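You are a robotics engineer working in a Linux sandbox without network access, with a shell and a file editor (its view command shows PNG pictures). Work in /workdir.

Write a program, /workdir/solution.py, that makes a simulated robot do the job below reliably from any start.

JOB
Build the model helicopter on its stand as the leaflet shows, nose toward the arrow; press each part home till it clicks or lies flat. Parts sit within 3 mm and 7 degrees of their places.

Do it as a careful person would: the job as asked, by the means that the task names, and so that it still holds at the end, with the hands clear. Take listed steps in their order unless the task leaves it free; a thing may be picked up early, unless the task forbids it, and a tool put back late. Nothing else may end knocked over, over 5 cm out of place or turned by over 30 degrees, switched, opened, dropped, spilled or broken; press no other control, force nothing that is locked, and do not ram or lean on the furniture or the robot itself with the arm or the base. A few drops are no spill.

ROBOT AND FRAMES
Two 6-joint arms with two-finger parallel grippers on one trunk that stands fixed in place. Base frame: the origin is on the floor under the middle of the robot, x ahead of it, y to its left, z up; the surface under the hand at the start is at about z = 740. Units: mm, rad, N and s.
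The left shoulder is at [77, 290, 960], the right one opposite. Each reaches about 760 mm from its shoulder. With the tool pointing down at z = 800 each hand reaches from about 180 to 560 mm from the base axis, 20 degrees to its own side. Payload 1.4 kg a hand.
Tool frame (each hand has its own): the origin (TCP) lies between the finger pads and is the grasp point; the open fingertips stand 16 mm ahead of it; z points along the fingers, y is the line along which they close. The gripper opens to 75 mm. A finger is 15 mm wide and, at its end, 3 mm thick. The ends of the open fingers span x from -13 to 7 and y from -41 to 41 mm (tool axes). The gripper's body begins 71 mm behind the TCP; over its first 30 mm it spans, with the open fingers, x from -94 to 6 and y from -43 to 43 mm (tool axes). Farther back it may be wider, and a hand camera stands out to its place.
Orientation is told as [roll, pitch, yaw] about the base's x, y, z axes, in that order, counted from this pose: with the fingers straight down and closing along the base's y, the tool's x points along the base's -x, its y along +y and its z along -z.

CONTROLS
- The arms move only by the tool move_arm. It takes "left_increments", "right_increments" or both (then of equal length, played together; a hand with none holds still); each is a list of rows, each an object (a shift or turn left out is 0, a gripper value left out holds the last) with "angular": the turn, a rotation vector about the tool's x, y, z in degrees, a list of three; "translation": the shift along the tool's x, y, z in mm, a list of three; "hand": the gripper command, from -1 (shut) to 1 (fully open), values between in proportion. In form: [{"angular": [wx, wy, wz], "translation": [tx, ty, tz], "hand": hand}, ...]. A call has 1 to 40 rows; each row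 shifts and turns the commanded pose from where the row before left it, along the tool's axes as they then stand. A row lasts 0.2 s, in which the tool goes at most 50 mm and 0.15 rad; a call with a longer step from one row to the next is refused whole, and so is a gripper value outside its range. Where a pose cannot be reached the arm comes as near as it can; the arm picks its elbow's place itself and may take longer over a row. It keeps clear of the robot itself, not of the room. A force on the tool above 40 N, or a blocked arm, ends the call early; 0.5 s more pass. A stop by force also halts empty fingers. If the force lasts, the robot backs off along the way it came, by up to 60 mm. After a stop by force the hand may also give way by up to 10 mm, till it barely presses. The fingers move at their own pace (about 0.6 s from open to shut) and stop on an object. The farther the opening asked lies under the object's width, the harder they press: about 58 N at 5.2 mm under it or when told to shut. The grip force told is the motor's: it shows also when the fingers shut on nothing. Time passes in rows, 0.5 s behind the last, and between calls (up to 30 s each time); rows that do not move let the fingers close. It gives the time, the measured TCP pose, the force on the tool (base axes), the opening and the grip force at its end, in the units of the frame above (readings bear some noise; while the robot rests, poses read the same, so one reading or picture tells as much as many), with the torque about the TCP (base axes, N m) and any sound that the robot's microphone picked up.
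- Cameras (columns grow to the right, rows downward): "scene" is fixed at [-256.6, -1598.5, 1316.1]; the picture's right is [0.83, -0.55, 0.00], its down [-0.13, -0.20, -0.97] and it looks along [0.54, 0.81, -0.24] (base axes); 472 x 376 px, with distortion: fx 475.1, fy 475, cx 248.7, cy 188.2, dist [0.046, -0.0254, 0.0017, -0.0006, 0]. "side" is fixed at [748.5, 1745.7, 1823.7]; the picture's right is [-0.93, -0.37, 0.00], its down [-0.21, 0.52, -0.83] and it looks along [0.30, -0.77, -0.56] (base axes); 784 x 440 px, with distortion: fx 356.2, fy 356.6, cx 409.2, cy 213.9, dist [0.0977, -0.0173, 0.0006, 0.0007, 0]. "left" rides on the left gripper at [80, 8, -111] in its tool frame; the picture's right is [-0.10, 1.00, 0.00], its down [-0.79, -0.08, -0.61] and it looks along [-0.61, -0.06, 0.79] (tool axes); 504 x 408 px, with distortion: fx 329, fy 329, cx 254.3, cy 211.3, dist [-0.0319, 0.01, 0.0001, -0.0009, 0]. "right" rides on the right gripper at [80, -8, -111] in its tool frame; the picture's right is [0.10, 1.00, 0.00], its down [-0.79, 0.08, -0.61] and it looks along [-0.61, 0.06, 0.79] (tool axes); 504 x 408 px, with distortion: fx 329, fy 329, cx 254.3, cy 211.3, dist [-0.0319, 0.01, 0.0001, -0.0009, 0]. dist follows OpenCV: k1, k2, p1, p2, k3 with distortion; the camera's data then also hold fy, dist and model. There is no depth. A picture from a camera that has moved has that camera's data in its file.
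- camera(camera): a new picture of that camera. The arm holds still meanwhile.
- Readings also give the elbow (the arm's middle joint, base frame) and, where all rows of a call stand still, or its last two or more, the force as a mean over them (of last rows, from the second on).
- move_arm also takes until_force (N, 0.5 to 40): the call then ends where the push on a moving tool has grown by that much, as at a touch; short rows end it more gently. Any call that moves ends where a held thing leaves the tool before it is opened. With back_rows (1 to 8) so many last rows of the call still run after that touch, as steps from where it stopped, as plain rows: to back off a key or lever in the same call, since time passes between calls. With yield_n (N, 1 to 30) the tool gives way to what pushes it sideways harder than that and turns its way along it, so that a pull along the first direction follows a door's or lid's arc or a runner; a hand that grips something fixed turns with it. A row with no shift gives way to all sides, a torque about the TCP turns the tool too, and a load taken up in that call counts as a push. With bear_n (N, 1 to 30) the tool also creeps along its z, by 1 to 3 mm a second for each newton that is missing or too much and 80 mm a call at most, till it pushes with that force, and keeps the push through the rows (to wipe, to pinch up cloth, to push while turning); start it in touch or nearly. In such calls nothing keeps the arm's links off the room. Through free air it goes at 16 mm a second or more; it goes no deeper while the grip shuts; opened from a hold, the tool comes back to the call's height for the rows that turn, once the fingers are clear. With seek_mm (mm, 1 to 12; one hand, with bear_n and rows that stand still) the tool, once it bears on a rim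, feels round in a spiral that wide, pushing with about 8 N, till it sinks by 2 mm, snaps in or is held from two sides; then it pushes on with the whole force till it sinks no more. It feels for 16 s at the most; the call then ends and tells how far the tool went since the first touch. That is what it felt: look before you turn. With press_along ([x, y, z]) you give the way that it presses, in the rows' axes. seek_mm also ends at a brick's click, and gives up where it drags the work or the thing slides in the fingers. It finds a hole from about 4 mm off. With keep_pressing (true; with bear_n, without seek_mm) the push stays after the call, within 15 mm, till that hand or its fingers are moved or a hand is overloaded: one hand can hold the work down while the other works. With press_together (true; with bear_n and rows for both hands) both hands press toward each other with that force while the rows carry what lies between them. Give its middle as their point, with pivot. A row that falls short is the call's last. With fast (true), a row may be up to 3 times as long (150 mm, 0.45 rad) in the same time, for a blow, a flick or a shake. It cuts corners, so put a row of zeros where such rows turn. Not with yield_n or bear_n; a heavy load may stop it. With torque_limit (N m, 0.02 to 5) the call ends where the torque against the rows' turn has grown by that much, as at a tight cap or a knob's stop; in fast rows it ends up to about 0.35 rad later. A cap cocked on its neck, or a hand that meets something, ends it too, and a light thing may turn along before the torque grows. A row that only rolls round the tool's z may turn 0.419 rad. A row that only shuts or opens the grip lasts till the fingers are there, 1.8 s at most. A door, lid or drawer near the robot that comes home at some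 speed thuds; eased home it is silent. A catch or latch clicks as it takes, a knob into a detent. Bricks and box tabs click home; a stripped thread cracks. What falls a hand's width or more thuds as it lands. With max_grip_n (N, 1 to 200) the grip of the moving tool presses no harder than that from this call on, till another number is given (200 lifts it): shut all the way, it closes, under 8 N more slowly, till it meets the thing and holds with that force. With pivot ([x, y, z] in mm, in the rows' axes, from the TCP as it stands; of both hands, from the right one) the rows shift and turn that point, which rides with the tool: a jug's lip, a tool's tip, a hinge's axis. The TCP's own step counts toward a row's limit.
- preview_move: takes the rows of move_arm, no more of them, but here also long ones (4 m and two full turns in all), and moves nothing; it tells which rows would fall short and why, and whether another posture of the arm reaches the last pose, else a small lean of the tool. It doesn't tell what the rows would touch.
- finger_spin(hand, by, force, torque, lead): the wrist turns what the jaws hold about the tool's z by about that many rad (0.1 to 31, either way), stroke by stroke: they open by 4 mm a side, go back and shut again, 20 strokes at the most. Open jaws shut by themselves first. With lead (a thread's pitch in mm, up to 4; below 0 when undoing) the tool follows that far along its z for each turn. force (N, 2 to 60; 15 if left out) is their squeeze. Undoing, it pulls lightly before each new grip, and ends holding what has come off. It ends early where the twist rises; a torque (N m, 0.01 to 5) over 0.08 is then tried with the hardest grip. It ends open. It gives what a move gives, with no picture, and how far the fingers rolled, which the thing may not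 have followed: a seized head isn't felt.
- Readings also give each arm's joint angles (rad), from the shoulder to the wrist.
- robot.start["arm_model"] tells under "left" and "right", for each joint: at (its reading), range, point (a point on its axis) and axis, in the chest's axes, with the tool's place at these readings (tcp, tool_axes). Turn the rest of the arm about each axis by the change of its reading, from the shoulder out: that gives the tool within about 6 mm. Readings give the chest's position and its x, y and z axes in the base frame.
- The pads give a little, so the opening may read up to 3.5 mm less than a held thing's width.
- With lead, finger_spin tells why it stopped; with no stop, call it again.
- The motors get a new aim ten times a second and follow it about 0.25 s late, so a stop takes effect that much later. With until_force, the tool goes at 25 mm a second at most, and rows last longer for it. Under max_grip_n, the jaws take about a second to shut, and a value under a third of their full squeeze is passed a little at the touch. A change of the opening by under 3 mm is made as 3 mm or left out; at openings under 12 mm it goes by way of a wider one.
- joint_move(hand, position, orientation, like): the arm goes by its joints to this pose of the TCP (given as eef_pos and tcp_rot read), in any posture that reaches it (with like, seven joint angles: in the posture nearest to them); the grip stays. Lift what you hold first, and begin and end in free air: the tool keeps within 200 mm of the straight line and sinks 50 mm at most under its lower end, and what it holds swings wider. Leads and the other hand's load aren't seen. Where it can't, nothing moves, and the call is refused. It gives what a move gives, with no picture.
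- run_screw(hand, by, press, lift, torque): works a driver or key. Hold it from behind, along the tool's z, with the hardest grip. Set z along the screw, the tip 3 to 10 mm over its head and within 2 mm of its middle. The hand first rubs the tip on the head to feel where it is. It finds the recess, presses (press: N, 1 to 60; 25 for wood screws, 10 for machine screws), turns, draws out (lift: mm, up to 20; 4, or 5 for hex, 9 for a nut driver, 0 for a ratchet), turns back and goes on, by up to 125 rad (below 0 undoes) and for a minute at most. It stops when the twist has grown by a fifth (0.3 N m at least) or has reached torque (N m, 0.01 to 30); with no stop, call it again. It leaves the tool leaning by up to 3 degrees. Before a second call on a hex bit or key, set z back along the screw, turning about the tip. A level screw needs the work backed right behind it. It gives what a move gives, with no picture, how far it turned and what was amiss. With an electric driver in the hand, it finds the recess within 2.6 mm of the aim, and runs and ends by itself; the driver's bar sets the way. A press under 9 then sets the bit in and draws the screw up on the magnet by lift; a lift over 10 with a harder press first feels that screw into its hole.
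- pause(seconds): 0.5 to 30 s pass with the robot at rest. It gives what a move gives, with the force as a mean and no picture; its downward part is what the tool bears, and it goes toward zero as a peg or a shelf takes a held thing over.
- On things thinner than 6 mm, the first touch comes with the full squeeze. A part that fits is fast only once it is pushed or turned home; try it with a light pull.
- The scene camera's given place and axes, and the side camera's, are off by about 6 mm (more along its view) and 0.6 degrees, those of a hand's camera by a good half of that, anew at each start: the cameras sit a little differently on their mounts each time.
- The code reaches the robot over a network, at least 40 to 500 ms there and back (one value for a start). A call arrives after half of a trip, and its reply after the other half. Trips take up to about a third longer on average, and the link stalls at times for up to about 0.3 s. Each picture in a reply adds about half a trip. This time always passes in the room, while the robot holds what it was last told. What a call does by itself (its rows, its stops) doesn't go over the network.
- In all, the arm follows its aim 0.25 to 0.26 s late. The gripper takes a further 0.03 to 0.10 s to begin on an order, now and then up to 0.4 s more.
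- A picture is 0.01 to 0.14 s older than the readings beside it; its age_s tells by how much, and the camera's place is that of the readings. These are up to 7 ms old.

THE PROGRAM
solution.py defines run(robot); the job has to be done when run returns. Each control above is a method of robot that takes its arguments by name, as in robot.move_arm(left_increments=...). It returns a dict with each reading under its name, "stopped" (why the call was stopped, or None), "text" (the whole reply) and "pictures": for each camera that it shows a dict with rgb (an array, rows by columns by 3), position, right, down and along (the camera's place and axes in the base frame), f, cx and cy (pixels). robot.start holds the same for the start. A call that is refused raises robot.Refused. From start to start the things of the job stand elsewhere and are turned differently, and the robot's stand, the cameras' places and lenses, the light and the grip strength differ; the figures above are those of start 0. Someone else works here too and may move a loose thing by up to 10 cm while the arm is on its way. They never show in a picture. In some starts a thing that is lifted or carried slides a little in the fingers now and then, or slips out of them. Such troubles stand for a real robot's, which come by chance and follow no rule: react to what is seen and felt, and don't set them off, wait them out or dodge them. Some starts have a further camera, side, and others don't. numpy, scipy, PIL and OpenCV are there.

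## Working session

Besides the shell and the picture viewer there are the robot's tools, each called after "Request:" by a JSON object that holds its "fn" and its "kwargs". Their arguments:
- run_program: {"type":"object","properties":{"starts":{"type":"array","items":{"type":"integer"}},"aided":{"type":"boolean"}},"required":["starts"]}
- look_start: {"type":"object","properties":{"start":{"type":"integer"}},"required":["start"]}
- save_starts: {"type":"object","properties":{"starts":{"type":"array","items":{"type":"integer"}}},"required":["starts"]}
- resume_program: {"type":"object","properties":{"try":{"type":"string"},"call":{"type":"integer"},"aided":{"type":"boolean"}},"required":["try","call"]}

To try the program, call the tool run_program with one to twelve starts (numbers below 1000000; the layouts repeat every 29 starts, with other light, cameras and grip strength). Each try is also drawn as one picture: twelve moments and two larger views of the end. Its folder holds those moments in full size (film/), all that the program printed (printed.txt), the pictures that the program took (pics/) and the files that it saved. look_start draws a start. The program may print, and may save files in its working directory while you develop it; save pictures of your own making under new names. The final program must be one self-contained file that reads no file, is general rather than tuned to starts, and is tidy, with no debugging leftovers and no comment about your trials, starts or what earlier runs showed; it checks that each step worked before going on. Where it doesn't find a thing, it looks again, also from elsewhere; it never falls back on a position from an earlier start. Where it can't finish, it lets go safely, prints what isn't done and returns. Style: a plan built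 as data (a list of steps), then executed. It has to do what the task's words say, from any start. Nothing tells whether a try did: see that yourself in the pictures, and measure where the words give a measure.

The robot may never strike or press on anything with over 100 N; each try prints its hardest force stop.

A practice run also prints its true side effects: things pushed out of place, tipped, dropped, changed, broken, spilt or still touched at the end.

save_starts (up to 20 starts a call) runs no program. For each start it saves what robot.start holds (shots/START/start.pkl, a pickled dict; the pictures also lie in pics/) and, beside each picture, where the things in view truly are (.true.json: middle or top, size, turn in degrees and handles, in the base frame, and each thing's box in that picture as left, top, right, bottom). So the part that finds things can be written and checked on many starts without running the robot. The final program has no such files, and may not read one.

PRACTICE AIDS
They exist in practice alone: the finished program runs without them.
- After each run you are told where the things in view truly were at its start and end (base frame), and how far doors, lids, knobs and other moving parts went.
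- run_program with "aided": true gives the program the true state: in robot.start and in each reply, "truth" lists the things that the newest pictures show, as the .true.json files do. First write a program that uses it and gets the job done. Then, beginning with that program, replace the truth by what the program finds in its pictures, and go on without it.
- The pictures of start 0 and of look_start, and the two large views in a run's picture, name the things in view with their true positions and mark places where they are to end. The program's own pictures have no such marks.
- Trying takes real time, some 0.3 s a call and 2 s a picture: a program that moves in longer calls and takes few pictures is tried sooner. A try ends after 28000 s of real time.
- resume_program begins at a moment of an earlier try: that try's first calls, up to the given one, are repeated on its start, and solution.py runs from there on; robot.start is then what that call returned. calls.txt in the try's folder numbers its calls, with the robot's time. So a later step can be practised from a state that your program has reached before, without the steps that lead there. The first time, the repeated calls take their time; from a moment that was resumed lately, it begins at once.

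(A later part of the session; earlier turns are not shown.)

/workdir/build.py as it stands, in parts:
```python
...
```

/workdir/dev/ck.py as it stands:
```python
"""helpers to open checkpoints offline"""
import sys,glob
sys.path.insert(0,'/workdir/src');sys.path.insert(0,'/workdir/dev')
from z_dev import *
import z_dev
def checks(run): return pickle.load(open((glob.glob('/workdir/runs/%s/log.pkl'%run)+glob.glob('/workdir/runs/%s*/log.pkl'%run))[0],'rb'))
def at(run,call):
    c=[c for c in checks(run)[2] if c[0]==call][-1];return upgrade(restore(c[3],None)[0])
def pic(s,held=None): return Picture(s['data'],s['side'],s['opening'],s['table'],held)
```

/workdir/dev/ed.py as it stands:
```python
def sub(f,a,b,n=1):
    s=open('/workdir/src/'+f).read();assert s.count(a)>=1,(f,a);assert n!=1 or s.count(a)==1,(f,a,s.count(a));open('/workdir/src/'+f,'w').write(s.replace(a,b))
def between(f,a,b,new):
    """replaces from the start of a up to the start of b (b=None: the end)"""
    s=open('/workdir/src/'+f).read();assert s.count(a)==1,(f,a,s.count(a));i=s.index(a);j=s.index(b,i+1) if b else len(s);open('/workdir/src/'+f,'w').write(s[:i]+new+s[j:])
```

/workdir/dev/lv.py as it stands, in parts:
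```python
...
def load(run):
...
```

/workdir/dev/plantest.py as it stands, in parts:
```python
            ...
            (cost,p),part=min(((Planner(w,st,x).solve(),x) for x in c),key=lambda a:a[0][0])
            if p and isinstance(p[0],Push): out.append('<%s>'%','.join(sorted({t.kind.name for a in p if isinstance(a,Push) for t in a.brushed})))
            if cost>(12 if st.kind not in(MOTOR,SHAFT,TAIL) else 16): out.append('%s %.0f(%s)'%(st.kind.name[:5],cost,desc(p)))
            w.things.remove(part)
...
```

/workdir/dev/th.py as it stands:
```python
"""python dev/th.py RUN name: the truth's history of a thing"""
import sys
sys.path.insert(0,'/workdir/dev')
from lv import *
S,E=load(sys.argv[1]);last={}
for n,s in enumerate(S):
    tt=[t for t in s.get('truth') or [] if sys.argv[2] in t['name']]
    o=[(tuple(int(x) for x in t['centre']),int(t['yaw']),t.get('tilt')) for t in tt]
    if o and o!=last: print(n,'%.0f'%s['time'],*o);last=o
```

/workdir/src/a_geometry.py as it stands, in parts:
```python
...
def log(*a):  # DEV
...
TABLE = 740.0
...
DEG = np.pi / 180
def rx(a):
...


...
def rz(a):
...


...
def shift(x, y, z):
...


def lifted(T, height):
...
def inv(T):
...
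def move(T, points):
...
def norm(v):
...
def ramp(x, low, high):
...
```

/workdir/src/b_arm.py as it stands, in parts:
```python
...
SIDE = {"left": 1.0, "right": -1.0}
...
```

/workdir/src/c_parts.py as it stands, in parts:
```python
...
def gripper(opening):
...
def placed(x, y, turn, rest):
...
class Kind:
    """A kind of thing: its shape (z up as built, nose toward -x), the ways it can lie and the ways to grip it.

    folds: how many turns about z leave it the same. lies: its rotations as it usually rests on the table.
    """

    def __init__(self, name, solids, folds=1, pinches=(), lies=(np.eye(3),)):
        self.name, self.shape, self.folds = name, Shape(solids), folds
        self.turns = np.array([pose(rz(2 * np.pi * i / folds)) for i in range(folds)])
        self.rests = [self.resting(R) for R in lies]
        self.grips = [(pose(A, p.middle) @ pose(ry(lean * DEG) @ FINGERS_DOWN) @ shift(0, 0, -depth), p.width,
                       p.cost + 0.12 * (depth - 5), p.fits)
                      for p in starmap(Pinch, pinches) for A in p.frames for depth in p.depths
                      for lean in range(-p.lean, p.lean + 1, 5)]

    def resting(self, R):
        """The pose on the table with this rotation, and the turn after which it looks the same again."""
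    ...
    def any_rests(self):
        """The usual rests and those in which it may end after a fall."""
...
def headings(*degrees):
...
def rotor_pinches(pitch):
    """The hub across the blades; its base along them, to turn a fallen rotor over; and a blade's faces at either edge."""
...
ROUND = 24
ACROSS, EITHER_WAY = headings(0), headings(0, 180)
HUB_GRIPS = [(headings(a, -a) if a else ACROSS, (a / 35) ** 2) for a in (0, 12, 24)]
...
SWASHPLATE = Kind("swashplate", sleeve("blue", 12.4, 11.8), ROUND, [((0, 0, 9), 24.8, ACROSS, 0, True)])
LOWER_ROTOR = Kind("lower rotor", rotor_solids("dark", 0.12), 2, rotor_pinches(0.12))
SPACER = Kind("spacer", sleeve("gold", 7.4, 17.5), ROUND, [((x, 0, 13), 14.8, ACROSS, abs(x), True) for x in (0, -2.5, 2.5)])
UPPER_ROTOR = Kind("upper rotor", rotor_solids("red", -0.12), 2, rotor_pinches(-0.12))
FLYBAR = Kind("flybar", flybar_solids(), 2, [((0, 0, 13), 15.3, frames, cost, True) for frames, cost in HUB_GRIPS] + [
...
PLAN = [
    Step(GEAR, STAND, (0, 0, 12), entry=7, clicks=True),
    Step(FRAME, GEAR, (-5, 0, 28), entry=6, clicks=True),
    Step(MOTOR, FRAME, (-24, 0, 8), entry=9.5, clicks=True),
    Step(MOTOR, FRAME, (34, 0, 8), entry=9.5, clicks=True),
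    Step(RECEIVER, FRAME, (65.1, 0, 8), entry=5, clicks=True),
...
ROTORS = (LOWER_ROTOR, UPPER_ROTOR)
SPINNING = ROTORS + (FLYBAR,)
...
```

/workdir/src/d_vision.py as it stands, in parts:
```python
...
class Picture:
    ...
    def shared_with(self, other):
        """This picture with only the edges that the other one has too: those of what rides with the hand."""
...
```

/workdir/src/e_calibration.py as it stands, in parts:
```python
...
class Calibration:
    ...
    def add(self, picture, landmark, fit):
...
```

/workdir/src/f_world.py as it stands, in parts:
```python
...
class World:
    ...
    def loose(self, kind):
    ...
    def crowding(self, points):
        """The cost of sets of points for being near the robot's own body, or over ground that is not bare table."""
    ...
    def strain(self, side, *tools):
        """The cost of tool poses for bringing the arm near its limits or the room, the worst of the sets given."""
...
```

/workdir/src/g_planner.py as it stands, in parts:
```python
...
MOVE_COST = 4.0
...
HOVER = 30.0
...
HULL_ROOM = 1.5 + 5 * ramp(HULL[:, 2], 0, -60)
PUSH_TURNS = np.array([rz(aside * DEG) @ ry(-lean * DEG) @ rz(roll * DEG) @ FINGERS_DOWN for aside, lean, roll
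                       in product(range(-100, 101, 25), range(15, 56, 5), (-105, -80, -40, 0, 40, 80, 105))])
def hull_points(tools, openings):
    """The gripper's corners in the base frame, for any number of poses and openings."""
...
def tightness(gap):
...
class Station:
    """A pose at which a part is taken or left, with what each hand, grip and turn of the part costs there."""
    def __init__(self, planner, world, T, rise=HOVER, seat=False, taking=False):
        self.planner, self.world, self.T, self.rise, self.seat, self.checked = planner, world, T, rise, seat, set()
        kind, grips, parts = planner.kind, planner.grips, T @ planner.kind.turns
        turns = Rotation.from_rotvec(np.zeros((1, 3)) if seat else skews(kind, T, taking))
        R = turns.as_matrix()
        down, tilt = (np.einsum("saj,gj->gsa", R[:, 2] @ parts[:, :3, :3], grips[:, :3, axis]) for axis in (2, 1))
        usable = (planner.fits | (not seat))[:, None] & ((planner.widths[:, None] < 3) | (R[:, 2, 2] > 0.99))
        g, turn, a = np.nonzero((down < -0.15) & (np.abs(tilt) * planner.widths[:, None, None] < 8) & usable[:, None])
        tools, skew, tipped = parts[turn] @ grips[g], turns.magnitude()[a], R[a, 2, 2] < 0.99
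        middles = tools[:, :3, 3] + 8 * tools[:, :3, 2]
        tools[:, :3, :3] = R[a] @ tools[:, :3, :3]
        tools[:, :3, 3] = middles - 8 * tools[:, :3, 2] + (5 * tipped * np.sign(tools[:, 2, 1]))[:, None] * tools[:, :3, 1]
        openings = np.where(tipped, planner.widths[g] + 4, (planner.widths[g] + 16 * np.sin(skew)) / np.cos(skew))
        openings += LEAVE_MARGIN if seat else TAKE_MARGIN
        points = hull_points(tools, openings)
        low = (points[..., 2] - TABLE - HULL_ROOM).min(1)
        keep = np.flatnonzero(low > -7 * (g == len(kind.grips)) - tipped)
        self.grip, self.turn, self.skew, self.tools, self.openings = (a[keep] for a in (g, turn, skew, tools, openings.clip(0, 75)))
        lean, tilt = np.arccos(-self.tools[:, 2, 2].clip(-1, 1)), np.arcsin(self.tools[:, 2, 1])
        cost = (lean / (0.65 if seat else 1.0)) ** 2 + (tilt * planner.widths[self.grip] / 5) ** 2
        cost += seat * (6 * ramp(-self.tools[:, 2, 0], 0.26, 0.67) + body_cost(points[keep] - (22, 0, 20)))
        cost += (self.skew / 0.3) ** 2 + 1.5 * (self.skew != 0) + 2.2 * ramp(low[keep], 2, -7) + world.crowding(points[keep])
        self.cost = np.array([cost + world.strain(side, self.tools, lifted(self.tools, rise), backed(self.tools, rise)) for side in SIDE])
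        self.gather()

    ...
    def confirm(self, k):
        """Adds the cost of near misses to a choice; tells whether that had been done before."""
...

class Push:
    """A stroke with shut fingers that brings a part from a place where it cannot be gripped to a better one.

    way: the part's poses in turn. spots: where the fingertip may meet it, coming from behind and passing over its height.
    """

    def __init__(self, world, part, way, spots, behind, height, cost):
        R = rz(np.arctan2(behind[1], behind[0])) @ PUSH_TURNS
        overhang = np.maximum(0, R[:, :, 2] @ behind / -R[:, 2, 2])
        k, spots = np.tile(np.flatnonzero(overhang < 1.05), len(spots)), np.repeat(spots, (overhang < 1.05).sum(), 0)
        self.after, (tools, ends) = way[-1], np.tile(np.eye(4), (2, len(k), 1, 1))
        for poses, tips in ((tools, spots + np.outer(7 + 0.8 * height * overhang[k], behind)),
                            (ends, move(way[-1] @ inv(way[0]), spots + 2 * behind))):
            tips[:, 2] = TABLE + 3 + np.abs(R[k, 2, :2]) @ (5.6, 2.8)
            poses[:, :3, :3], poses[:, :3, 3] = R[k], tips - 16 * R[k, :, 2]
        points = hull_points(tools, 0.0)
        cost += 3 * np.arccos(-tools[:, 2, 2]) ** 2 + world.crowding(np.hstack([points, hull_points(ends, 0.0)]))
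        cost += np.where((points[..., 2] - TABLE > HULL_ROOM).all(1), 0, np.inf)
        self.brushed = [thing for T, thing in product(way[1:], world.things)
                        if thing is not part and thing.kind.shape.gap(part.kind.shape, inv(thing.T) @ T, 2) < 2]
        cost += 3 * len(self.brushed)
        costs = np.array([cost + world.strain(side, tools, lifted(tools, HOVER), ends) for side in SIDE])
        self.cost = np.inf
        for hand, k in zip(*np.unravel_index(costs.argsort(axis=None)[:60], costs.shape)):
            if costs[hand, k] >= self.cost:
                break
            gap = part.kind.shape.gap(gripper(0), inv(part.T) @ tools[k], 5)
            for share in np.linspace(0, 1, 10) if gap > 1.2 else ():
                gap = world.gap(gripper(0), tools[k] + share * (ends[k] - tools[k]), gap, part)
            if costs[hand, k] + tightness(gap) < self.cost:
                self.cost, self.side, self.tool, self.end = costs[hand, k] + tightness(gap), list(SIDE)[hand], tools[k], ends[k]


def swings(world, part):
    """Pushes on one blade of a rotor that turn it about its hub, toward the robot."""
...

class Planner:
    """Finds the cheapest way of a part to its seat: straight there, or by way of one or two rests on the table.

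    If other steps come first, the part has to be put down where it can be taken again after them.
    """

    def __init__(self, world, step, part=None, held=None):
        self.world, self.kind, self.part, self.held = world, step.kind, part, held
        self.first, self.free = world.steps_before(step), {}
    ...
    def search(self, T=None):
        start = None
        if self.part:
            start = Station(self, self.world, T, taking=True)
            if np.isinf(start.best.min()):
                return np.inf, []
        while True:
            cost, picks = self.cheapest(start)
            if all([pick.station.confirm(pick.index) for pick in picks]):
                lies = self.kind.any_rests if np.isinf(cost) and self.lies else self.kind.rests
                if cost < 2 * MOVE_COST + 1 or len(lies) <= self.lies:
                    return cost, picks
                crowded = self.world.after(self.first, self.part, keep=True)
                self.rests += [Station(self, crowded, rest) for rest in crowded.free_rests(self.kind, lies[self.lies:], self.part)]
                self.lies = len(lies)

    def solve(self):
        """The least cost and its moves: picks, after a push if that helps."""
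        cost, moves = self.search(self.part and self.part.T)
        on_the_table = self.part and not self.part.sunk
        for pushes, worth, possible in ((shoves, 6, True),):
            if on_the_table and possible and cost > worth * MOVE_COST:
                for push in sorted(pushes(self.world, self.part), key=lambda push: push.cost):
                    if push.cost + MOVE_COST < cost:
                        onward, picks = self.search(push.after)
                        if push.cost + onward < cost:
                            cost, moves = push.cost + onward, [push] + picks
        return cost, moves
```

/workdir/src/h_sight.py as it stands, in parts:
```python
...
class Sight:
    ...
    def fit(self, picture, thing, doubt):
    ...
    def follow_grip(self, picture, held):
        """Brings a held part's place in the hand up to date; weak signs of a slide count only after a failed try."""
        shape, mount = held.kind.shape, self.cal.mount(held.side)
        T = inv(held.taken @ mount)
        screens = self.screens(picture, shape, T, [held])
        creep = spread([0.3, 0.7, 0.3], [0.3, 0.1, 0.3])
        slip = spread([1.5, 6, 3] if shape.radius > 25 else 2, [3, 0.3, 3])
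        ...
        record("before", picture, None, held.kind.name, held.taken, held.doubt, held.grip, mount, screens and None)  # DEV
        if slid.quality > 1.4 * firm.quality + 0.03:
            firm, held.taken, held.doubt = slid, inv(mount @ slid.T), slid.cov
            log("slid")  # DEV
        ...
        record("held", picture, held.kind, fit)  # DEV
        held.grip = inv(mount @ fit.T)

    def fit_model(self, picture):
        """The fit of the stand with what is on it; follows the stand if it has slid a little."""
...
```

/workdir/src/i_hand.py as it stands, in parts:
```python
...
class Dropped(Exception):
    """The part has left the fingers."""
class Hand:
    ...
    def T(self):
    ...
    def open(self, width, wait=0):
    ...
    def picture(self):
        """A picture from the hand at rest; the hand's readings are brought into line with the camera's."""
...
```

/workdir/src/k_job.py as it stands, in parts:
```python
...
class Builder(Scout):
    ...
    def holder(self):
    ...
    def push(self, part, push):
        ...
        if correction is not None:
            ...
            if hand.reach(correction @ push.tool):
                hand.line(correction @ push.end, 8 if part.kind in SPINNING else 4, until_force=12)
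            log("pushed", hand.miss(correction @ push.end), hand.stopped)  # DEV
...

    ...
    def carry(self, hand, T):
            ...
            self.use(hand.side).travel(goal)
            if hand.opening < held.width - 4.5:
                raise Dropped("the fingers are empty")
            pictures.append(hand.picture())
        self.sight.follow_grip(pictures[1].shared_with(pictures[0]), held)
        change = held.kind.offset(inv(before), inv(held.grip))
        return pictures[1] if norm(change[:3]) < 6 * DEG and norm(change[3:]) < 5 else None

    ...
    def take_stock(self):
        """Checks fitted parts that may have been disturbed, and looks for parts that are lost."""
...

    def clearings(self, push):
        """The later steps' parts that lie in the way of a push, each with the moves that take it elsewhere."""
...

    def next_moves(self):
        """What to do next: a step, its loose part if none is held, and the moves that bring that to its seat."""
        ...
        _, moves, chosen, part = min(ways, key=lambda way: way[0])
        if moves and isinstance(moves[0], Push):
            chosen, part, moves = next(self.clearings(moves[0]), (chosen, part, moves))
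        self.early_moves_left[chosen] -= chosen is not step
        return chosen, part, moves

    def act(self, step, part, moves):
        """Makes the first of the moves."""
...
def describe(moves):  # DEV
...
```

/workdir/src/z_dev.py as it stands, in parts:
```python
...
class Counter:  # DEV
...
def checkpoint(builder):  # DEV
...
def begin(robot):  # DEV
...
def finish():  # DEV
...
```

```bash
cd /workdir; python dev/sm.py 036_start28 | cut -c1-330; python dev/th.py 036_start28 "lower rotor"; python dev/th.py 036_start28 "upper rotor"; grep -E "held q|set down|shut|grip" runs/036_start28/log.txt | cut -c1-150 | head -24
```

```text
##### 036_start28
1324/721 lower rotor l-59/t-59s23w1 l-59/t-59s24w1 l+19w17 l+19w17: q0.86
1361/736 lower rotor l-56/t-55s24w0 l+19w17 l+19w17:
1386/751 lower rotor l+19w17 l+19w17: q0.84
1414/766 lower rotor l+19w16: |46 s2 P8 h1.7 R[0.6 0.4 0.3 -1.8 0.1 2.2] q 0.70 0.85
1466/801 upper rotor r-52/t52s31w1 r-59/t59s23w1 l-14w17 l-14w17: q0.94
1500/816 upper rotor r-59/t59s23w0 l-14w17 l-14w17:
1529/834 spacer l-14w14 l-14w14: q0.72
1558/845 spacer l-15w13: |36 s-0 P8 h-1.1 R[0 0.1 0 -0.2 -0.1 0.1] q 0.71 0.84
1604/879 upper rotor l-14w17 l-14w17: q0.67
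1624/891 upper rotor l-15w16: |14 s2 P8 h1.6 R[-0.8 1 -0.7 -1.7 0 3.1] q 0.75 0.78
1661/915 flybar l-14w15 l-14w15: q0.85
1690/929 flybar l-15w14: |4 s2 SNAP P13 h0.5 R[-0.3 -0.1 0.3 -0.3 0 1] q 0.76 0.89
0 1344 ((674, 259, 747), -91, 0)
2 1359 ((673, 259, 750), -93, 23)
3 1370 ((342, 269, 798), -116, 28)
4 1372 ((352, 254, 767), -118, 28)
5 1386 ((348, 253, 747), -123, 0)
8 1412 ((348, 254, 747), -123, 0)
9 1422 ((537, 183, 951), 153, 1)
10 1424 ((541, 154, 919), 149, 0)
11 1466 ((541, 156, 851), 149, 0)
22 1604 ((540, 156, 851), 151, 0)
28 1661 ((541, 156, 851), 150, 0)
0 1344 ((710, -64, 747), -105, 0)
14 1498 ((716, -66, 751), -106, 30)
15 1510 ((356, 187, 801), -58, 24)
16 1513 ((340, 212, 770), -55, 23)
17 1529 ((337, 214, 747), -53, 0)
25 1623 ((339, 215, 747), -53, 0)
26 1631 ((538, 178, 951), -113, 1)
27 1633 ((542, 156, 920), -116, 1)
28 1661 ((541, 156, 883), -118, 0)
 1359 shut [-1.8  0.3 -2.3] width 0.7 1.4 [-0.4 -0.1  0.8]
 1359 grip [-3.7  0.6 -1.7 -0.8 -0.1 -1.5] q 0.86 134 [np.float64(0.86), np.float64(0.95)]
 1372    held q 0.97 0.95 133 [  0.1   0.4  -0.1   2.4   0.5 -12.1]
 1381 set down [-1.2  2.8 -0.4] None [ 0.3  0.8 -0.3]
 1412 shut [-0.5 -0.6  0. ] width 16.8 17.6 [-0.2 -0.3  0.5]
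 1412 grip [ 0.2  0.1 -0.1 -0.6 -0.2  0.6] q 0.84 196 [np.float64(0.84), np.float64(0.84)]
 1424    held q 0.87 0.88 195 [-0.7 -1.8  0.4  0.7 -0.1 -0.3]
 1498 shut [-1.7 -0.7 -3. ] width 0.7 1.4 [-1.6 -0.2  0.8]
 1498 grip [ 0.   2.7 -0.6  0.4  0.7  1.8] q 0.94 117 [np.float64(0.94), np.float64(0.94)]
 1513    held q 0.77 0.92 119 [ 3.6 -7.3  1.3  1.4  1.1 -0.5]
 1524 set down [-3.4 -4.7  0.9] None [-0.6 -0.7 -0.3]
 1556 shut [ 0.5 -0.3 -1.5] width 13.5 14.8 [-1.6  1.2  0.5]
 1556 grip [ 0.1  0.1  0.   0.8  0.1 -1.3] q 0.72 39 [np.float64(0.72), np.float64(0.67)]
 1568    held q 0.85 0.83 39 [-0.1 -0.1 -0.1 -0.3 -0.   0.7]
 1623 shut [-0.7 -0.2 -0.4] width 16.5 17.6 [ 0.4 -0.1  0.1]
 1623 grip [-0.1  0.1 -0.4  0.7 -0.1  0.3] q 0.67 206 [np.float64(0.67), np.float64(0.67)]
 1633    held q 0.69 0.69 204 [-0.7 -2.1 -0.6 -0.  -0.2  0.7]
 1688 shut [ 1.  -0.1 -0.5] width 14.9 15.3 [ 0.9 -0.7  0.4]
 1688 grip [ 0.2  0.1  0.   1.3  0.1 -0.2] q 0.85 158 [np.float64(0.85), np.float64(0.86)]
 1699    held q 0.89 0.87 148 [ 0.8 -0.  -2.4  0.1 -0.1 -1.3]
```

```bash
cd /workdir; python - <<'E'
import sys;sys.path.insert(0,'dev')
from ed import *
between('g_planner.py','class Push:','class Planner:','''class Push:
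    """A stroke with shut fingers at a part's middle that slides it from a place where it cannot be gripped to a better one."""

    def __init__(self, world, part, heading, distance):
        (behind, aside, _), shape = rz(heading).T, part.kind.shape
        middle = move(part.T, shape.middle)
        points = move(part.T, shape.probes) - middle
        inline = points[np.abs(points @ aside) < 7]
        spot, height = middle + (inline @ behind).max() * behind, middle[2] + inline[:, 2].max() - TABLE
        R = rz(heading) @ PUSH_TURNS
        overhang = np.maximum(0, R[:, :, 2] @ behind / -R[:, 2, 2])
        R, overhang = R[overhang < 1.05], overhang[overhang < 1.05]
        tools, ends = np.tile(np.eye(4), (2, len(R), 1, 1))
        for poses, back in ((tools, 7 + 0.8 * height * overhang), (ends, np.full(len(R), 2 - distance))):
            tips = spot + np.outer(back, behind)
            tips[:, 2] = TABLE + 3 + np.abs(R[:, 2, :2]) @ (5.6, 2.8)
            poses[:, :3, :3], poses[:, :3, 3] = R, tips - 16 * R[:, :, 2]
        way, points = [shift(*-length * behind) @ part.T for length in np.linspace(0, distance, 6)], hull_points(tools, 0.0)
        cost = 2 * MOVE_COST + distance / 30 + 3 * np.arccos(-tools[:, 2, 2]) ** 2
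        cost += world.crowding(np.hstack([points, hull_points(ends, 0.0)])) + 6 * sum(world.gap(shape, T, 2, part) < 2 for T in way[1:])
        cost[(points[..., 2] - TABLE < HULL_ROOM).any(1)] = np.inf
        costs = np.array([cost + world.strain(side, tools, lifted(tools, HOVER), ends) for side in SIDE])
        self.cost, self.after = np.inf, way[-1]
        for hand, k in zip(*np.unravel_index(costs.argsort(axis=None)[:60], costs.shape)):
            if costs[hand, k] >= self.cost:
                break
            gap = shape.gap(gripper(0), inv(part.T) @ tools[k], 5)
            for share in np.linspace(0, 1, 10) if gap > 1.2 else ():
                gap = world.gap(gripper(0), tools[k] + share * (ends[k] - tools[k]), gap, part)
            if costs[hand, k] + tightness(gap) < self.cost:
                self.cost, self.side, self.tool, self.end = costs[hand, k] + tightness(gap), list(SIDE)[hand], tools[k], ends[k]


''')
between('g_planner.py','        on_the_table = self.part','        return cost, moves','''        if self.part and not self.part.sunk and cost > (8 if self.kind in ROTORS else 6) * MOVE_COST:
            pushes = [Push(self.world, self.part, heading * DEG, distance) for heading, distance in product(range(0, 360, 40), (45, 80))]
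            for push in sorted(pushes, key=lambda push: push.cost):
                if push.cost + MOVE_COST < cost:
                    onward, picks = self.search(push.after)
                    if push.cost + onward < cost:
                        cost, moves = push.cost + onward, [push] + picks
''')
sub('g_planner.py',"""        cost += (self.skew / 0.3) ** 2 + 1.5 * (self.skew != 0) + 2.2 * ramp(low[keep], 2, -7) + world.crowding(points[keep])
""","""        cost += (self.skew / 0.3) ** 2 + 1.5 * (self.skew != 0) - 2.5 * tipped[keep]
        cost += 2.2 * ramp(low[keep], 2, -7) + world.crowding(points[keep])
""")
between('k_job.py','    def clearings(self','    def next_moves','')
sub('k_job.py','''        if moves and isinstance(moves[0], Push):
            chosen, part, moves = next(self.clearings(moves[0]), (chosen, part, moves))
''','')
sub('k_job.py','8 if part.kind in SPINNING else 4, until','4, until')
sub('h_sight.py','''        """Brings a held part's place in the hand up to date; weak signs of a slide count only after a failed try."""''','''        """Brings a held part's place in the hand up to date; tells whether the part is there at all.

        Weak signs of a slide count only after a failed try.
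        """''')
sub('h_sight.py','''        if slid.quality > 1.4 * firm''','''        if picture.opening < 0.3 and firm.quality < 0.25:
            return False
        if slid.quality > 1.4 * firm''')
sub('h_sight.py','''        held.grip = inv(mount @ fit.T)
''','''        held.grip = inv(mount @ fit.T)
        return True
''')
sub('k_job.py','''            if hand.opening < held.width - 4.5:
                raise Dropped("the fingers are empty")
            pictures.append(hand.picture())
        self.sight.follow_grip(pictures[1].shared_with(pictures[0]), held)
''','''            pictures.append(hand.picture())
        if hand.opening < held.width - 4.5 or not self.sight.follow_grip(pictures[1].shared_with(pictures[0]), held):
            raise Dropped("the fingers are empty")
''')
s=open('dev/plantest.py').read()
s=s.replace("""            if p and isinstance(p[0],Push): out.append('<%s>'%','.join(sorted({t.kind.name for a in p if isinstance(a,Push) for t in a.brushed})))\n""","")
open('dev/plantest.py','w').write(s)
E
cat > dev/t24.py <<'E'
import sys;sys.path.insert(0,'/workdir/dev')
from ck import *
np.set_printoptions(precision=1,suppress=True,linewidth=200)
b=at('034_start28',721);w=b.world
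k=LOWER_ROTOR;p=w.loose(k)[0];st=[s for s in PLAN if s.kind is k][0]
for r in (1,2):
  for x,y,a in ((380,0,20),(330,380,100),(600,400,70)):
    p.T=placed(x,y,a*DEG,k.any_rests[r][0]);t0=time.time()
    c,m=Planner(w,st,p).solve();print(r,c,describe(m),['%.0f'%np.degrees(np.arccos(a.station.T[2,2])) for a in m if isinstance(a,Pick)],time.time()-t0)
E
OMP_NUM_THREADS=1 python dev/t24.py
```

```text
1 inf  [] 3.733609914779663
1 inf  [] 1.800839900970459
1 inf  [] 3.0755739212036133
2 14.56625416105805 l+7/t7w1 l-59/t59s24w1 l+19w17 l+19w17 ['76', '0', '0', '0'] 0.785923957824707
2 14.56625416105805 l+7/t7w1 l-59/t59s24w1 l+19w17 l+19w17 ['76', '0', '0', '0'] 0.5450336933135986
2 25.000804532918018 PUSH:l+19/t-12@53 l+12/t7w1 l+59/t59s24w1 l+19w17 l+19w17 ['76', '0', '0', '0'] 10.17034912109375
```

```bash
cd /workdir; python - <<'E'
import sys;sys.path.insert(0,'dev')
from ed import *
sub('c_parts.py','''    folds: how many turns about z leave it the same. lies: its rotations as it usually rests on the table.
''','''    folds: how many turns about z leave it the same. lies: its rotations as it usually rests on the table.
    perches: rotations in which it may be let go although it then tips a little farther.
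''')
sub('c_parts.py','pinches=(), lies=(np.eye(3),)):','pinches=(), lies=(np.eye(3),), perches=()):')
sub('c_parts.py','''        self.rests = [self.resting(R) for R in lies]
''','''        self.rests, self.perches = ([self.resting(R) for R in rotations] for rotations in (lies, perches))
''')
sub('c_parts.py','rotor_pinches(0.12))','rotor_pinches(0.12), perches=ON_EDGE)')
sub('c_parts.py','rotor_pinches(-0.12))','rotor_pinches(-0.12), perches=ON_EDGE)')
sub('c_parts.py','''ACROSS, EITHER_WAY = headings(0), headings(0, 180)''','''ACROSS, EITHER_WAY, ON_EDGE = headings(0), headings(0, 180), [rx(88 * DEG)]''')
sub('g_planner.py','lies = self.kind.any_rests if','lies = self.kind.any_rests + self.kind.perches if')
E
OMP_NUM_THREADS=1 python dev/t24.py | head -3; cat > dev/t25.py <<'E'
import sys;sys.path.insert(0,'/workdir/dev')
from ck import *
b=at('034_start28',721);w=b.world
k=LOWER_ROTOR;p=w.loose(k)[0];st=[s for s in PLAN if s.kind is k][0]
P=Planner(w,st,p)
for r in (k.any_rests[1][0],k.perches[0][0]):
    ok=set()
    for a in (90,270):
        S=Station(P,w,placed(380,0,a*DEG,r))
        for i in range(len(S.grip)):
            g=S.grip[i]
            if abs(P.grips[g][0,1])>.9:
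                S.confirm(i)
                if np.isfinite(S.cost[:,i]).any(): ok.add((int(round(np.degrees(np.arctan2(P.grips[g][1,2],P.grips[g][2,2])))),round(float(norm(P.grips[g][:3,3]-(0,0,2))),1)))
    print(sorted(ok))
E
OMP_NUM_THREADS=1 python dev/t25.py
```

```text
1 24.28289946807727 l+50w17 l-42w17 l+4/t-4w1 l-59/t59s24w1 l+19w17 l+19w17 ['180', '88', '88', '0', '0', '0'] 1.4588794708251953
1 34.889842584008264 PUSH:l+19@50 l+50w17 l-42w17 l+4/t-4w1 l-59/t59s24w1 l+19w17 l+19w17 ['180', '88', '88', '0', '0', '0'] 2.617588758468628
1 24.282899468077275 l+50w17 l-42w17 l+4/t-4w1 l-59/t59s24w1 l+19w17 l+19w17 ['180', '88', '88', '0', '0', '0'] 1.2872204780578613
[(-50, 12.0), (-45, 12.0), (-40, 12.0), (-35, 12.0), (-30, 12.0)]
[(-105, 8.5), (-105, 12.0), (-100, 8.5), (-100, 12.0), (-95, 8.5), (-95, 12.0), (-90, 8.5), (-90, 12.0), (-85, 8.5), (-85, 12.0), (-80, 8.5), (-80, 12.0), (45, 12.0), (50, 12.0), (55, 12.0)]
```

```bash
cd /workdir; python dev/sm.py 034_start34 "upper rotor" | cut -c1-250 | head -12; python dev/th.py 034_start34 "upper rotor" | tail -4
```

```text
##### 034_start34
316/143 upper rotor PUSH:r-45/t43@149 r+45w17 r+45w17 r-14w17 r-14w17: {pushed [-4.8 -0.4 -0.7] None} {find upper rotor 0.24 0.20 0.05 0.15 0.12 0.09 0.05 0.19 0.18 0.00 0.04 0.17 0.01 0.08 [67} {find upper rotor 0.32 0.25 0.24 0.08 0.23 0.20 0.12 0.
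371/164 upper rotor r+45w17 r+45w17 r-14w17 r-14w17: {wide None 0.62} {wide None 0.6} q0.74
398/178 upper rotor r+44w16 r-14w17 r-14w17: {> stopped in row 9 (right hand): the held thing left the tool} {DROPPED} {find None None} {find upper rotor 0.16 0.38 0.26 0.19 0.43 0.29 0.25 0.09 0.09 [460.2 -303.6 753.6]}
417/186 frame l+25w13 l+25w13 r+0w32 r+0w32: q0.77
454/198 frame l+24w13 r+0w32 r+0w32:
479/215 frame r+0w32 r+0w32: q0.81
520/233 frame r+0w31: |2 SNAP P18 h-0.3 R[-0.1 0.4 -0.1 -0.2 0 -0] q 0.76 0.78
561/257 motor r+40w18 r-50w18: q0.69
598/272 motor r-49w17: |9 L3 s1 SNAP P13 h-0.5 R[-0.3 0.7 0 0.2 -0.3 -1.8] q 0.77 0.84
643/296 motor l+45w18 l-45w18: q0.64
684/313 motor l-44w17: |8 L1 s1 SNAP P13 h-0.9 R[0.4 0.3 0 -0.5 0.4 -1.3] q 0.74 0.85
38 357 ((676, -265, 748), -47, 8)
43 396 ((678, -264, 748), -46, 5)
44 408 ((374, -285, 801), -140, 81)
45 410 ((446, -317, 747), -122, 180)
```

```bash
cd /workdir; cat > e8.py <<'E'
def run(robot):
    robot = Counter(robot); b = begin(robot); st = [s for s in PLAN if s.kind is UPPER_ROTOR][0]
    for _ in range(8):
        checkpoint(b)
        try:
            if b.holder(): b.act(*b.next_moves())
            else:
                if not b.world.loose(st.kind): b.take_stock()
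                p = b.world.loose(st.kind)[0]
                if p.T[2, 2] > 0.9: break
                b.act(st, p, Planner(b.world, st, p).solve()[1])
        except (Dropped, Trouble) as e:
            log("EXC", e)
            if isinstance(e, Dropped): b.holder().held = None
    finish()
E
python build.py @034_start34:186 e8.py
```

```text
(186, 1, False)
2348 lines
```

Request:
{"fn": "resume_program", "kwargs": {"try": "034_start34", "call": 186, "aided": true}}

```text
start 34: the program ran to its end; ended at 716 s after 126 calls; force stops 0; side effects: mh upper is still touched; picture: runs/037_start34/film.png
truly, at the start (base frame, mm): building stand middle [512.0, -97.0, 749.0], turned 105.0 degrees; flight battery middle [659.0, 330.0, 749.0], turned -68.0 degrees; swashplate middle [627.0, -9.0, 746.0], turned -63.0 degrees; lower rotor middle [677.0, 75.0, 747.0], turned -90.0 degrees; rotor spacer middle [393.0, -183.0, 749.0], turned -115.0 degrees; upper rotor middle [717.0, -217.0, 747.0], turned -84.0 degrees; landing gear middle [368.0, 144.0, 757.0], turned -105.0 degrees; helicopter frame middle [566.0, 188.0, 758.0], turned -76.0 degrees; motor middle [621.0, -111.0, 749.0], turned -63.0 degrees; motor middle [509.0, -264.0, 749.0], turned -87.0 degrees; main shaft middle [301.0, -251.0, 756.0], turned -131.0 degrees; receiver middle [626.0, -253.0, 749.0], turned -2.0 degrees; tail boom middle [529.0, -378.0, 765.0], turned -58.0 degrees; canopy middle [408.0, 286.0, 761.0], turned -43.0 degrees; flybar middle [365.0, -75.0, 749.0], turned 111.0 degrees; shaft block middle [622.0, -330.0, 755.0], turned -90.0 degrees
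truly, at the end (base frame, mm): building stand middle [511.0, -97.0, 749.0], turned 104.0 degrees; flight battery middle [659.0, 330.0, 749.0], turned -68.0 degrees; swashplate middle [627.0, -9.0, 746.0], turned -63.0 degrees; lower rotor middle [677.0, 75.0, 747.0], turned -90.0 degrees; rotor spacer middle [393.0, -183.0, 749.0], turned -115.0 degrees; upper rotor middle [372.0, -460.0, 779.0], turned -2.0 degrees; landing gear middle [511.0, -97.0, 769.0], turned -76.0 degrees; helicopter frame middle [566.0, 188.0, 758.0], turned -76.0 degrees; motor middle [266.0, 4.0, 750.0], turned -177.0 degrees; motor middle [509.0, -264.0, 749.0], turned -87.0 degrees; main shaft middle [301.0, -251.0, 756.0], turned -131.0 degrees; receiver middle [626.0, -253.0, 749.0], turned -2.0 degrees; tail boom middle [529.0, -378.0, 765.0], turned -58.0 degrees; canopy middle [408.0, 286.0, 761.0], turned -43.0 degrees; flybar middle [365.0, -75.0, 749.0], turned 111.0 degrees; shaft block middle [622.0, -330.0, 755.0], turned -90.0 degrees
215 MB, cpu 58, time 716, calls 312, pictures 30
```

```bash
cd /workdir; python dev/sm.py 037_start34 | cut -c1-380; python dev/th.py 037_start34 "upper rotor"; grep -E "held q|set down|shut|grip" runs/037_start34/log.txt | cut -c1-150 | head -24
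```

```text
##### 037_start34
417/186 upper rotor PUSH:r+14/t9@86 r+50w17 r-42w17 r-4/t4w1 r+59/t-59s24w1 r-14w17 r-14w17: {pushed [0.9 -3.1 2.6] None} {find upper rotor 0.13 0.00 0.14 0.12 0.43 0.13 0.06 0.02 0.07 0.10 [418.6 -330.7 753.6]} {find upper rotor 0.18 0.16 0.13 0.15 0.00 0.12 0.14 0.47 0.43 0.16 0.13 0.06 0.10 0.12 [41}
458/201 upper rotor PUSH:r-14/t14@50 r+50w17 r-42w17 r-4/t4w1 r+59/t-59s24w1 r-14w17 r-14w17: {pushed [1 -1.6 3.1] None} {find upper rotor 0.12 0.06 0.33 0.12 0.12 0.06 0.10 0.04 0.05 [417.2 -340.6 753.6]} {find upper rotor 0.12 0.07 0.15 0.08 0.08 0.11 0.10 0.11 0.10 0.08 0.09 0.31 0.07 0.12 [41} {find upper rotor 0.12 0.14 0.13 0.13 0.10 0.12 0.13 0.40 0.21 0.21 0.14 0.07 0.1
516/221 upper rotor PUSH:r+14/t9@51 r+50w17 r-42w17 r-4/t4w1 r+59/t-59s24w1 r-14w17 r-14w17: {pushed [0 -3.4 3.1] None} {find upper rotor 0.13 0.00 0.11 0.15 0.08 0.10 0.07 0.05 [425.4 -322.4 753.6]} {find upper rotor 0.13 0.14 0.08 0.14 0.13 0.00 0.08 0.10 0.10 0.12 0.11 0.09 0.15 0.11 [42} {find upper rotor 0.21 0.17 0.20 0.15 0.12 0.11 0.13 0.42 0.21 0.21 0.09 0.14 0.09 0.13
571/242 upper rotor PUSH:r-14/t14@50 r+50w17 r-42w17 r-4/t4w1 r+59/t-59s24w1 r-14w17 r-14w17: {pushed [2.4 -2.6 3.4] None} {find upper rotor 0.07 0.03 0.13 0.31 0.14 0.10 0.05 0.04 0.04 0.05 [412.8 -346.5 753.6]} {find upper rotor 0.17 0.16 0.13 0.13 0.13 0.12 0.10 0.46 0.36 0.38 0.14 0.11 0.06 0.13 [41}
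610/257 upper rotor PUSH:r+14/t14@52 r+50w17 r-42w17 r-4/t4w1 r+59/t-59s24w1 r-14w17 r-14w17: {pushed [1.3 -3.6 -0] None} {find upper rotor 0.12 0.12 0.13 0.15 0.09 0.51 0.23 0.17 0.08 0.08 0.51 0.11 [413.3 -358.6}
642/270 upper rotor r+50w17 r-42w17 r-4/t4w1 r+59/t-59s24w1 r-14w17 r-14w17: q0.76
668/285 upper rotor r-41w16 r-4/t4w1 r+59/t-59s24w1 r-14w17 r-14w17:
694/299 upper rotor r-4/t4w1 r+59/t-59s24w1 r-14w17 r-14w17: q0.8
0 429 ((446, -317, 747), -122, 180)
2 448 ((404, -340, 747), -124, 180)
6 494 ((403, -349, 747), -131, 180)
11 548 ((399, -349, 747), -122, 180)
16 601 ((399, -355, 747), -127, 180)
23 666 ((400, -366, 747), -126, 180)
24 681 ((354, -473, 803), -4, 88)
25 683 ((371, -465, 771), -1, 87)
26 694 ((372, -463, 750), -1, 77)
29 714 ((372, -460, 751), -2, 88)
  666 shut [-0.8 -0.1 -0.3] width 16.8 17.6 [0.3 0.1 0.7]
  666 grip [-0.  -0.1  0.  -1.7  0.   0.4] q 0.76 431 [np.float64(0.76), np.float64(0.75)]
  683    held q 0.76 0.75 431 [ 0.6 -0.3  0.2  0.8  0.2 -1.7]
  690 set down [-0.3 -0.1 -1.8] None [0.5 0.3 0.5]
  714 shut [ 1.6 -1.5  0.9] width 0.7 1.4 [-0.4  0.2  0.1]
  714 grip [-0.4 -0.2 -0.6  0.8  0.   1.6] q 0.8 124 [np.float64(0.8), np.float64(0.81)]
```

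```bash
cd /workdir; python dev/sm.py 034_start56 "swash" | cut -c1-300 | tail -12; python dev/th.py 034_start56 "upper rotor" | tail -8; python dev/th.py 034_start56 "lower rotor" | tail -5;  python dev/th.py 034_start56 "building stand" | tail -2; python dev/th.py 034_start56 "flybar" | tail -3
```

```text
2455/1360 flybar l-14w15 l-14w15: q0.47
2471/1373 flybar l-15w17 l-14w15 l-14w15:
2492/1388 flybar l-14w15 l-14w15: q0.67
2508/1400 flybar l-14w17 l-14w15 l-14w15:
2528/1415 flybar l-14w15 l-14w15: q0.56
2544/1428 flybar l-14w17 l-14w15 l-14w15:
2564/1444 flybar l-14w15 l-14w15: q0.65
2580/1456 flybar l-15w17 l-14w15 l-14w15:
2596/1469 flybar l-14w15 l-14w15: q0.67
2611/1481 flybar l-15w17 l-14w15 l-14w15:
2629/1496 flybar l-14w15 l-14w15: q0.77
2650/1512 flybar l-14w14: |4 s2 SNAP P13 h-0.0 R[-0.7 -0.8 0.5 -0.2 -0.2 0.2] q 0.69 0.78 {route cost 7.65 1.01}
209 2211 ((397, -79, 883), -76, 0)
210 2216 ((396, -79, 883), -74, 2)
211 2219 ((397, -79, 884), -66, 4)
212 2240 ((397, -79, 883), -64, 0)
213 2246 ((396, -78, 883), -64, 0)
215 2285 ((396, -79, 883), -64, 0)
217 2321 ((396, -79, 883), -65, 0)
222 2383 ((397, -79, 883), 48, 0)
209 2211 ((396, -79, 851), -121, 0)
211 2219 ((397, -79, 851), -121, 1)
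212 2240 ((396, -78, 851), -121, 0)
215 2285 ((396, -79, 851), -119, 0)
222 2383 ((396, -79, 851), -117, 0)
120 1248 ((397, -79, 749), -180, 0)
222 2383 ((396, -78, 749), -180, 0)
267 2662 ((407, -54, 951), -177, 0)
268 2664 ((396, -80, 917), 180, 1)
269 2687 ((396, -78, 900), -179, 0)
```

```bash
cd /workdir; cat > dev/ang.py <<'E'
"""final angles of the spinning parts relative to the stand, over runs"""
import sys,glob,pickle
for f in sorted(sum((glob.glob('/workdir/runs/%s*/log.pkl'%p) for p in sys.argv[1:]),[])):
    try: S=pickle.load(open(f,'rb'))[0]
    except Exception: continue
    last={}
    for s in S:
        for t in (s['truth'] or {}).get('things',[]) if isinstance(s['truth'],dict) else (s['truth'] or []): last[t['name']]=t
    if 'flybar' in last and last['flybar']['centre'][2]>890:
        y=last['building stand']['yaw']
        print(f.split('/')[-2],[(round((last[n]['yaw']-y+90)%180-90),last[n]['centre'][2]) for n in ('lower rotor','upper rotor','flybar')])
E
python dev/ang.py 030 031 034 036
```

```text
030_start15 [(60, 851.0), (-27, 883.0), (0, 900.0)]
030_start17 [(60, 851.0), (-27, 883.0), (0, 900.0)]
030_start19 [(57, 851.0), (-29, 883.0), (-1, 900.0)]
030_start20 [(59, 851.0), (-25, 883.0), (1, 900.0)]
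030_start21 [(60, 851.0), (-28, 883.0), (1, 900.0)]
031_start10 [(58, 851.0), (-27, 883.0), (0, 900.0)]
031_start13 [(60, 851.0), (-26, 883.0), (1, 900.0)]
031_start18 [(61, 851.0), (-26, 883.0), (0, 900.0)]
031_start24 [(64, 851.0), (-23, 883.0), (1, 900.0)]
031_start25 [(59, 851.0), (-25, 883.0), (1, 900.0)]
031_start26 [(61, 851.0), (-26, 883.0), (0, 900.0)]
031_start9 [(62, 851.0), (-27, 883.0), (0, 900.0)]
034_start1 [(60, 851.0), (-26, 883.0), (1, 900.0)]
034_start29 [(62, 851.0), (-25, 883.0), (0, 900.0)]
034_start31 [(61, 851.0), (-26, 883.0), (0, 900.0)]
034_start41 [(59, 851.0), (-27, 883.0), (-2, 900.0)]
034_start51 [(59, 851.0), (-27, 883.0), (-2, 900.0)]
034_start56 [(63, 851.0), (48, 883.0), (1, 900.0)]
036_start28 [(60, 851.0), (-28, 883.0), (-1, 900.0)]
```

```bash
cd /workdir; python dev/sm.py 034_start56 | tail -42 | head -31 | cut -c1-240; python dev/th.py 034_start56 "flybar" | sed -n 1,24p
```

```text
1651/859 spacer r+0w13: |34 s0 P8 h-0.6 R[-0.3 -0.8 0 0.1 -0.1 0.3] q 0.67 0.81
1697/891 flybar r-19w15 r-19w15 r+4w15 r+4w15: {not there} {find flybar 0.48 0.46 0.45 0.39 0.39 0.34 [501 -207.9 740]}
1714/894 upper rotor PUSH:r-40/t-38@105 r+45w17 r+45w17 r+0w17 r+0w17: {pushed [-1 0.1 3.5] None} {find upper rotor 0.01 0.03 0.02 0.02 [647.2 -299.2 753.6]} {find upper rotor 0.51 0.42 0.39 0.22 0.10 0.20 0.15 0.19 0.15 0.14 0.14 0.12 0.03
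1763/915 upper rotor r+45w17 r+45w17 r+0w17 r+0w17: q0.55
1785/931 upper rotor r+44w16 r+0w17 r+0w17:
1809/946 upper rotor r+0w17 r+0w17: q0.7
1831/961 upper rotor r+0w16: |15 s2 P8 h2.5 R[-0.3 -1 -0.5 1.7 0 2.7] q 0.65 0.78
1864/985 flybar r+4w15 r+4w15: {route cost 90.41 0.89} q0.39
1888/996 flybar r+4w17: {route cost 4.87 0.5} |3 s3 P32 h-3.8
1928/1020 flybar r+4w17:
1933/1025 flybar r-5w17: |4 s-2 P32 h-2.0
1970/1050 flybar r-5w17:
1975/1055 flybar r+4w17: |2 s-2 P32 h-3.0
2012/1079 flybar r+4w17 r+4w15 r+4w15:
2032/1090 flybar r+4w15 r+4w15: down [-0.7 -0.8 -9.8] None [-0.7 -0.3 5.1] {missed [-0.5 -0.9 -10.1] 26.7 [0.9 1.3 4.1]}
2051/1107 flybar r+4w15 r+4w15: down [0 -1.4 -10.5] None [0.3 0 5.1] {missed [-0.3 -1.2 -10.6] 26.0 [0.9 0.8 4.1]}
2076/1122 flybar r+14w15 r+14w15: {wide None 0.63} q0.62
2095/1137 flybar r+15w17: |9 L14
2137/1162 flybar r+15w17: |10 L4
2160/1179 flybar r+15w17: |9 L2 P23 h-6.0
2195/1201 flybar r+15w17 r+14w15 r+14w15: {not there} {find flybar 0.41 0.23 0.01 0.00 0.40 0.39 0.28 0.22 0.33 [376.3 -276.2 740]}
2211/1212 flybar r+14w15 r+14w15: q0.54
2241/1229 flybar r+14w17: |10 L2 s1 P28 h-7.7
2284/1253 flybar r+15w17: |10 L2 s0 P23 h-10.0
2320/1276 flybar r+14w17: |9 L2
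2338/1290 flybar r+14w17 l-10w15 l-10w15: SLID(0.05 0.13 187 [-1.5 -1.5 -5.2 3.8 -0.4 1.4])
2357/1303 flybar l-10w15 l-10w15: {route cost 4.65 0.5} q0.69
2398/1320 flybar l-10w17 l-14w15 l-14w15:
2419/1334 flybar l-14w15 l-14w15: q0.69
2436/1346 flybar l-14w17 l-14w15 l-14w15: SLID(0.39 0.6 154 [0.1 5.8 -0.1 -1.7 0.1 -3.7])
2455/1360 flybar l-14w15 l-14w15: q0.47
0 7 ((609, -220, 749), -101, 0)
140 1499 ((608, -221, 749), -98, 1)
144 1531 ((505, -201, 748), -141, 90)
156 1650 ((504, -201, 748), -142, 90)
178 1886 ((496, -206, 749), -163, 89)
179 1894 ((389, -96, 951), 177, 89)
180 1895 ((388, -76, 924), 180, 90)
181 1930 ((386, -95, 952), 175, 90)
182 1933 ((386, -75, 921), 178, 90)
183 1936 ((399, -89, 948), 177, 90)
184 1938 ((387, -76, 926), 180, 89)
185 1972 ((395, -91, 948), 177, 91)
186 1975 ((388, -76, 921), 180, 89)
187 1978 ((385, -94, 949), 177, 89)
188 1980 ((387, -77, 925), 179, 90)
189 2022 ((354, 83, 806), -33, 89)
190 2024 ((344, 104, 773), -31, 90)
191 2032 ((342, 111, 748), -33, 90)
194 2051 ((343, 110, 748), -33, 90)
197 2076 ((342, 109, 748), -32, 90)
200 2093 ((344, 112, 748), -21, 90)
201 2100 ((396, -106, 950), -2, 90)
202 2102 ((398, -83, 924), 1, 89)
203 2139 ((395, -104, 950), -2, 90)
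```

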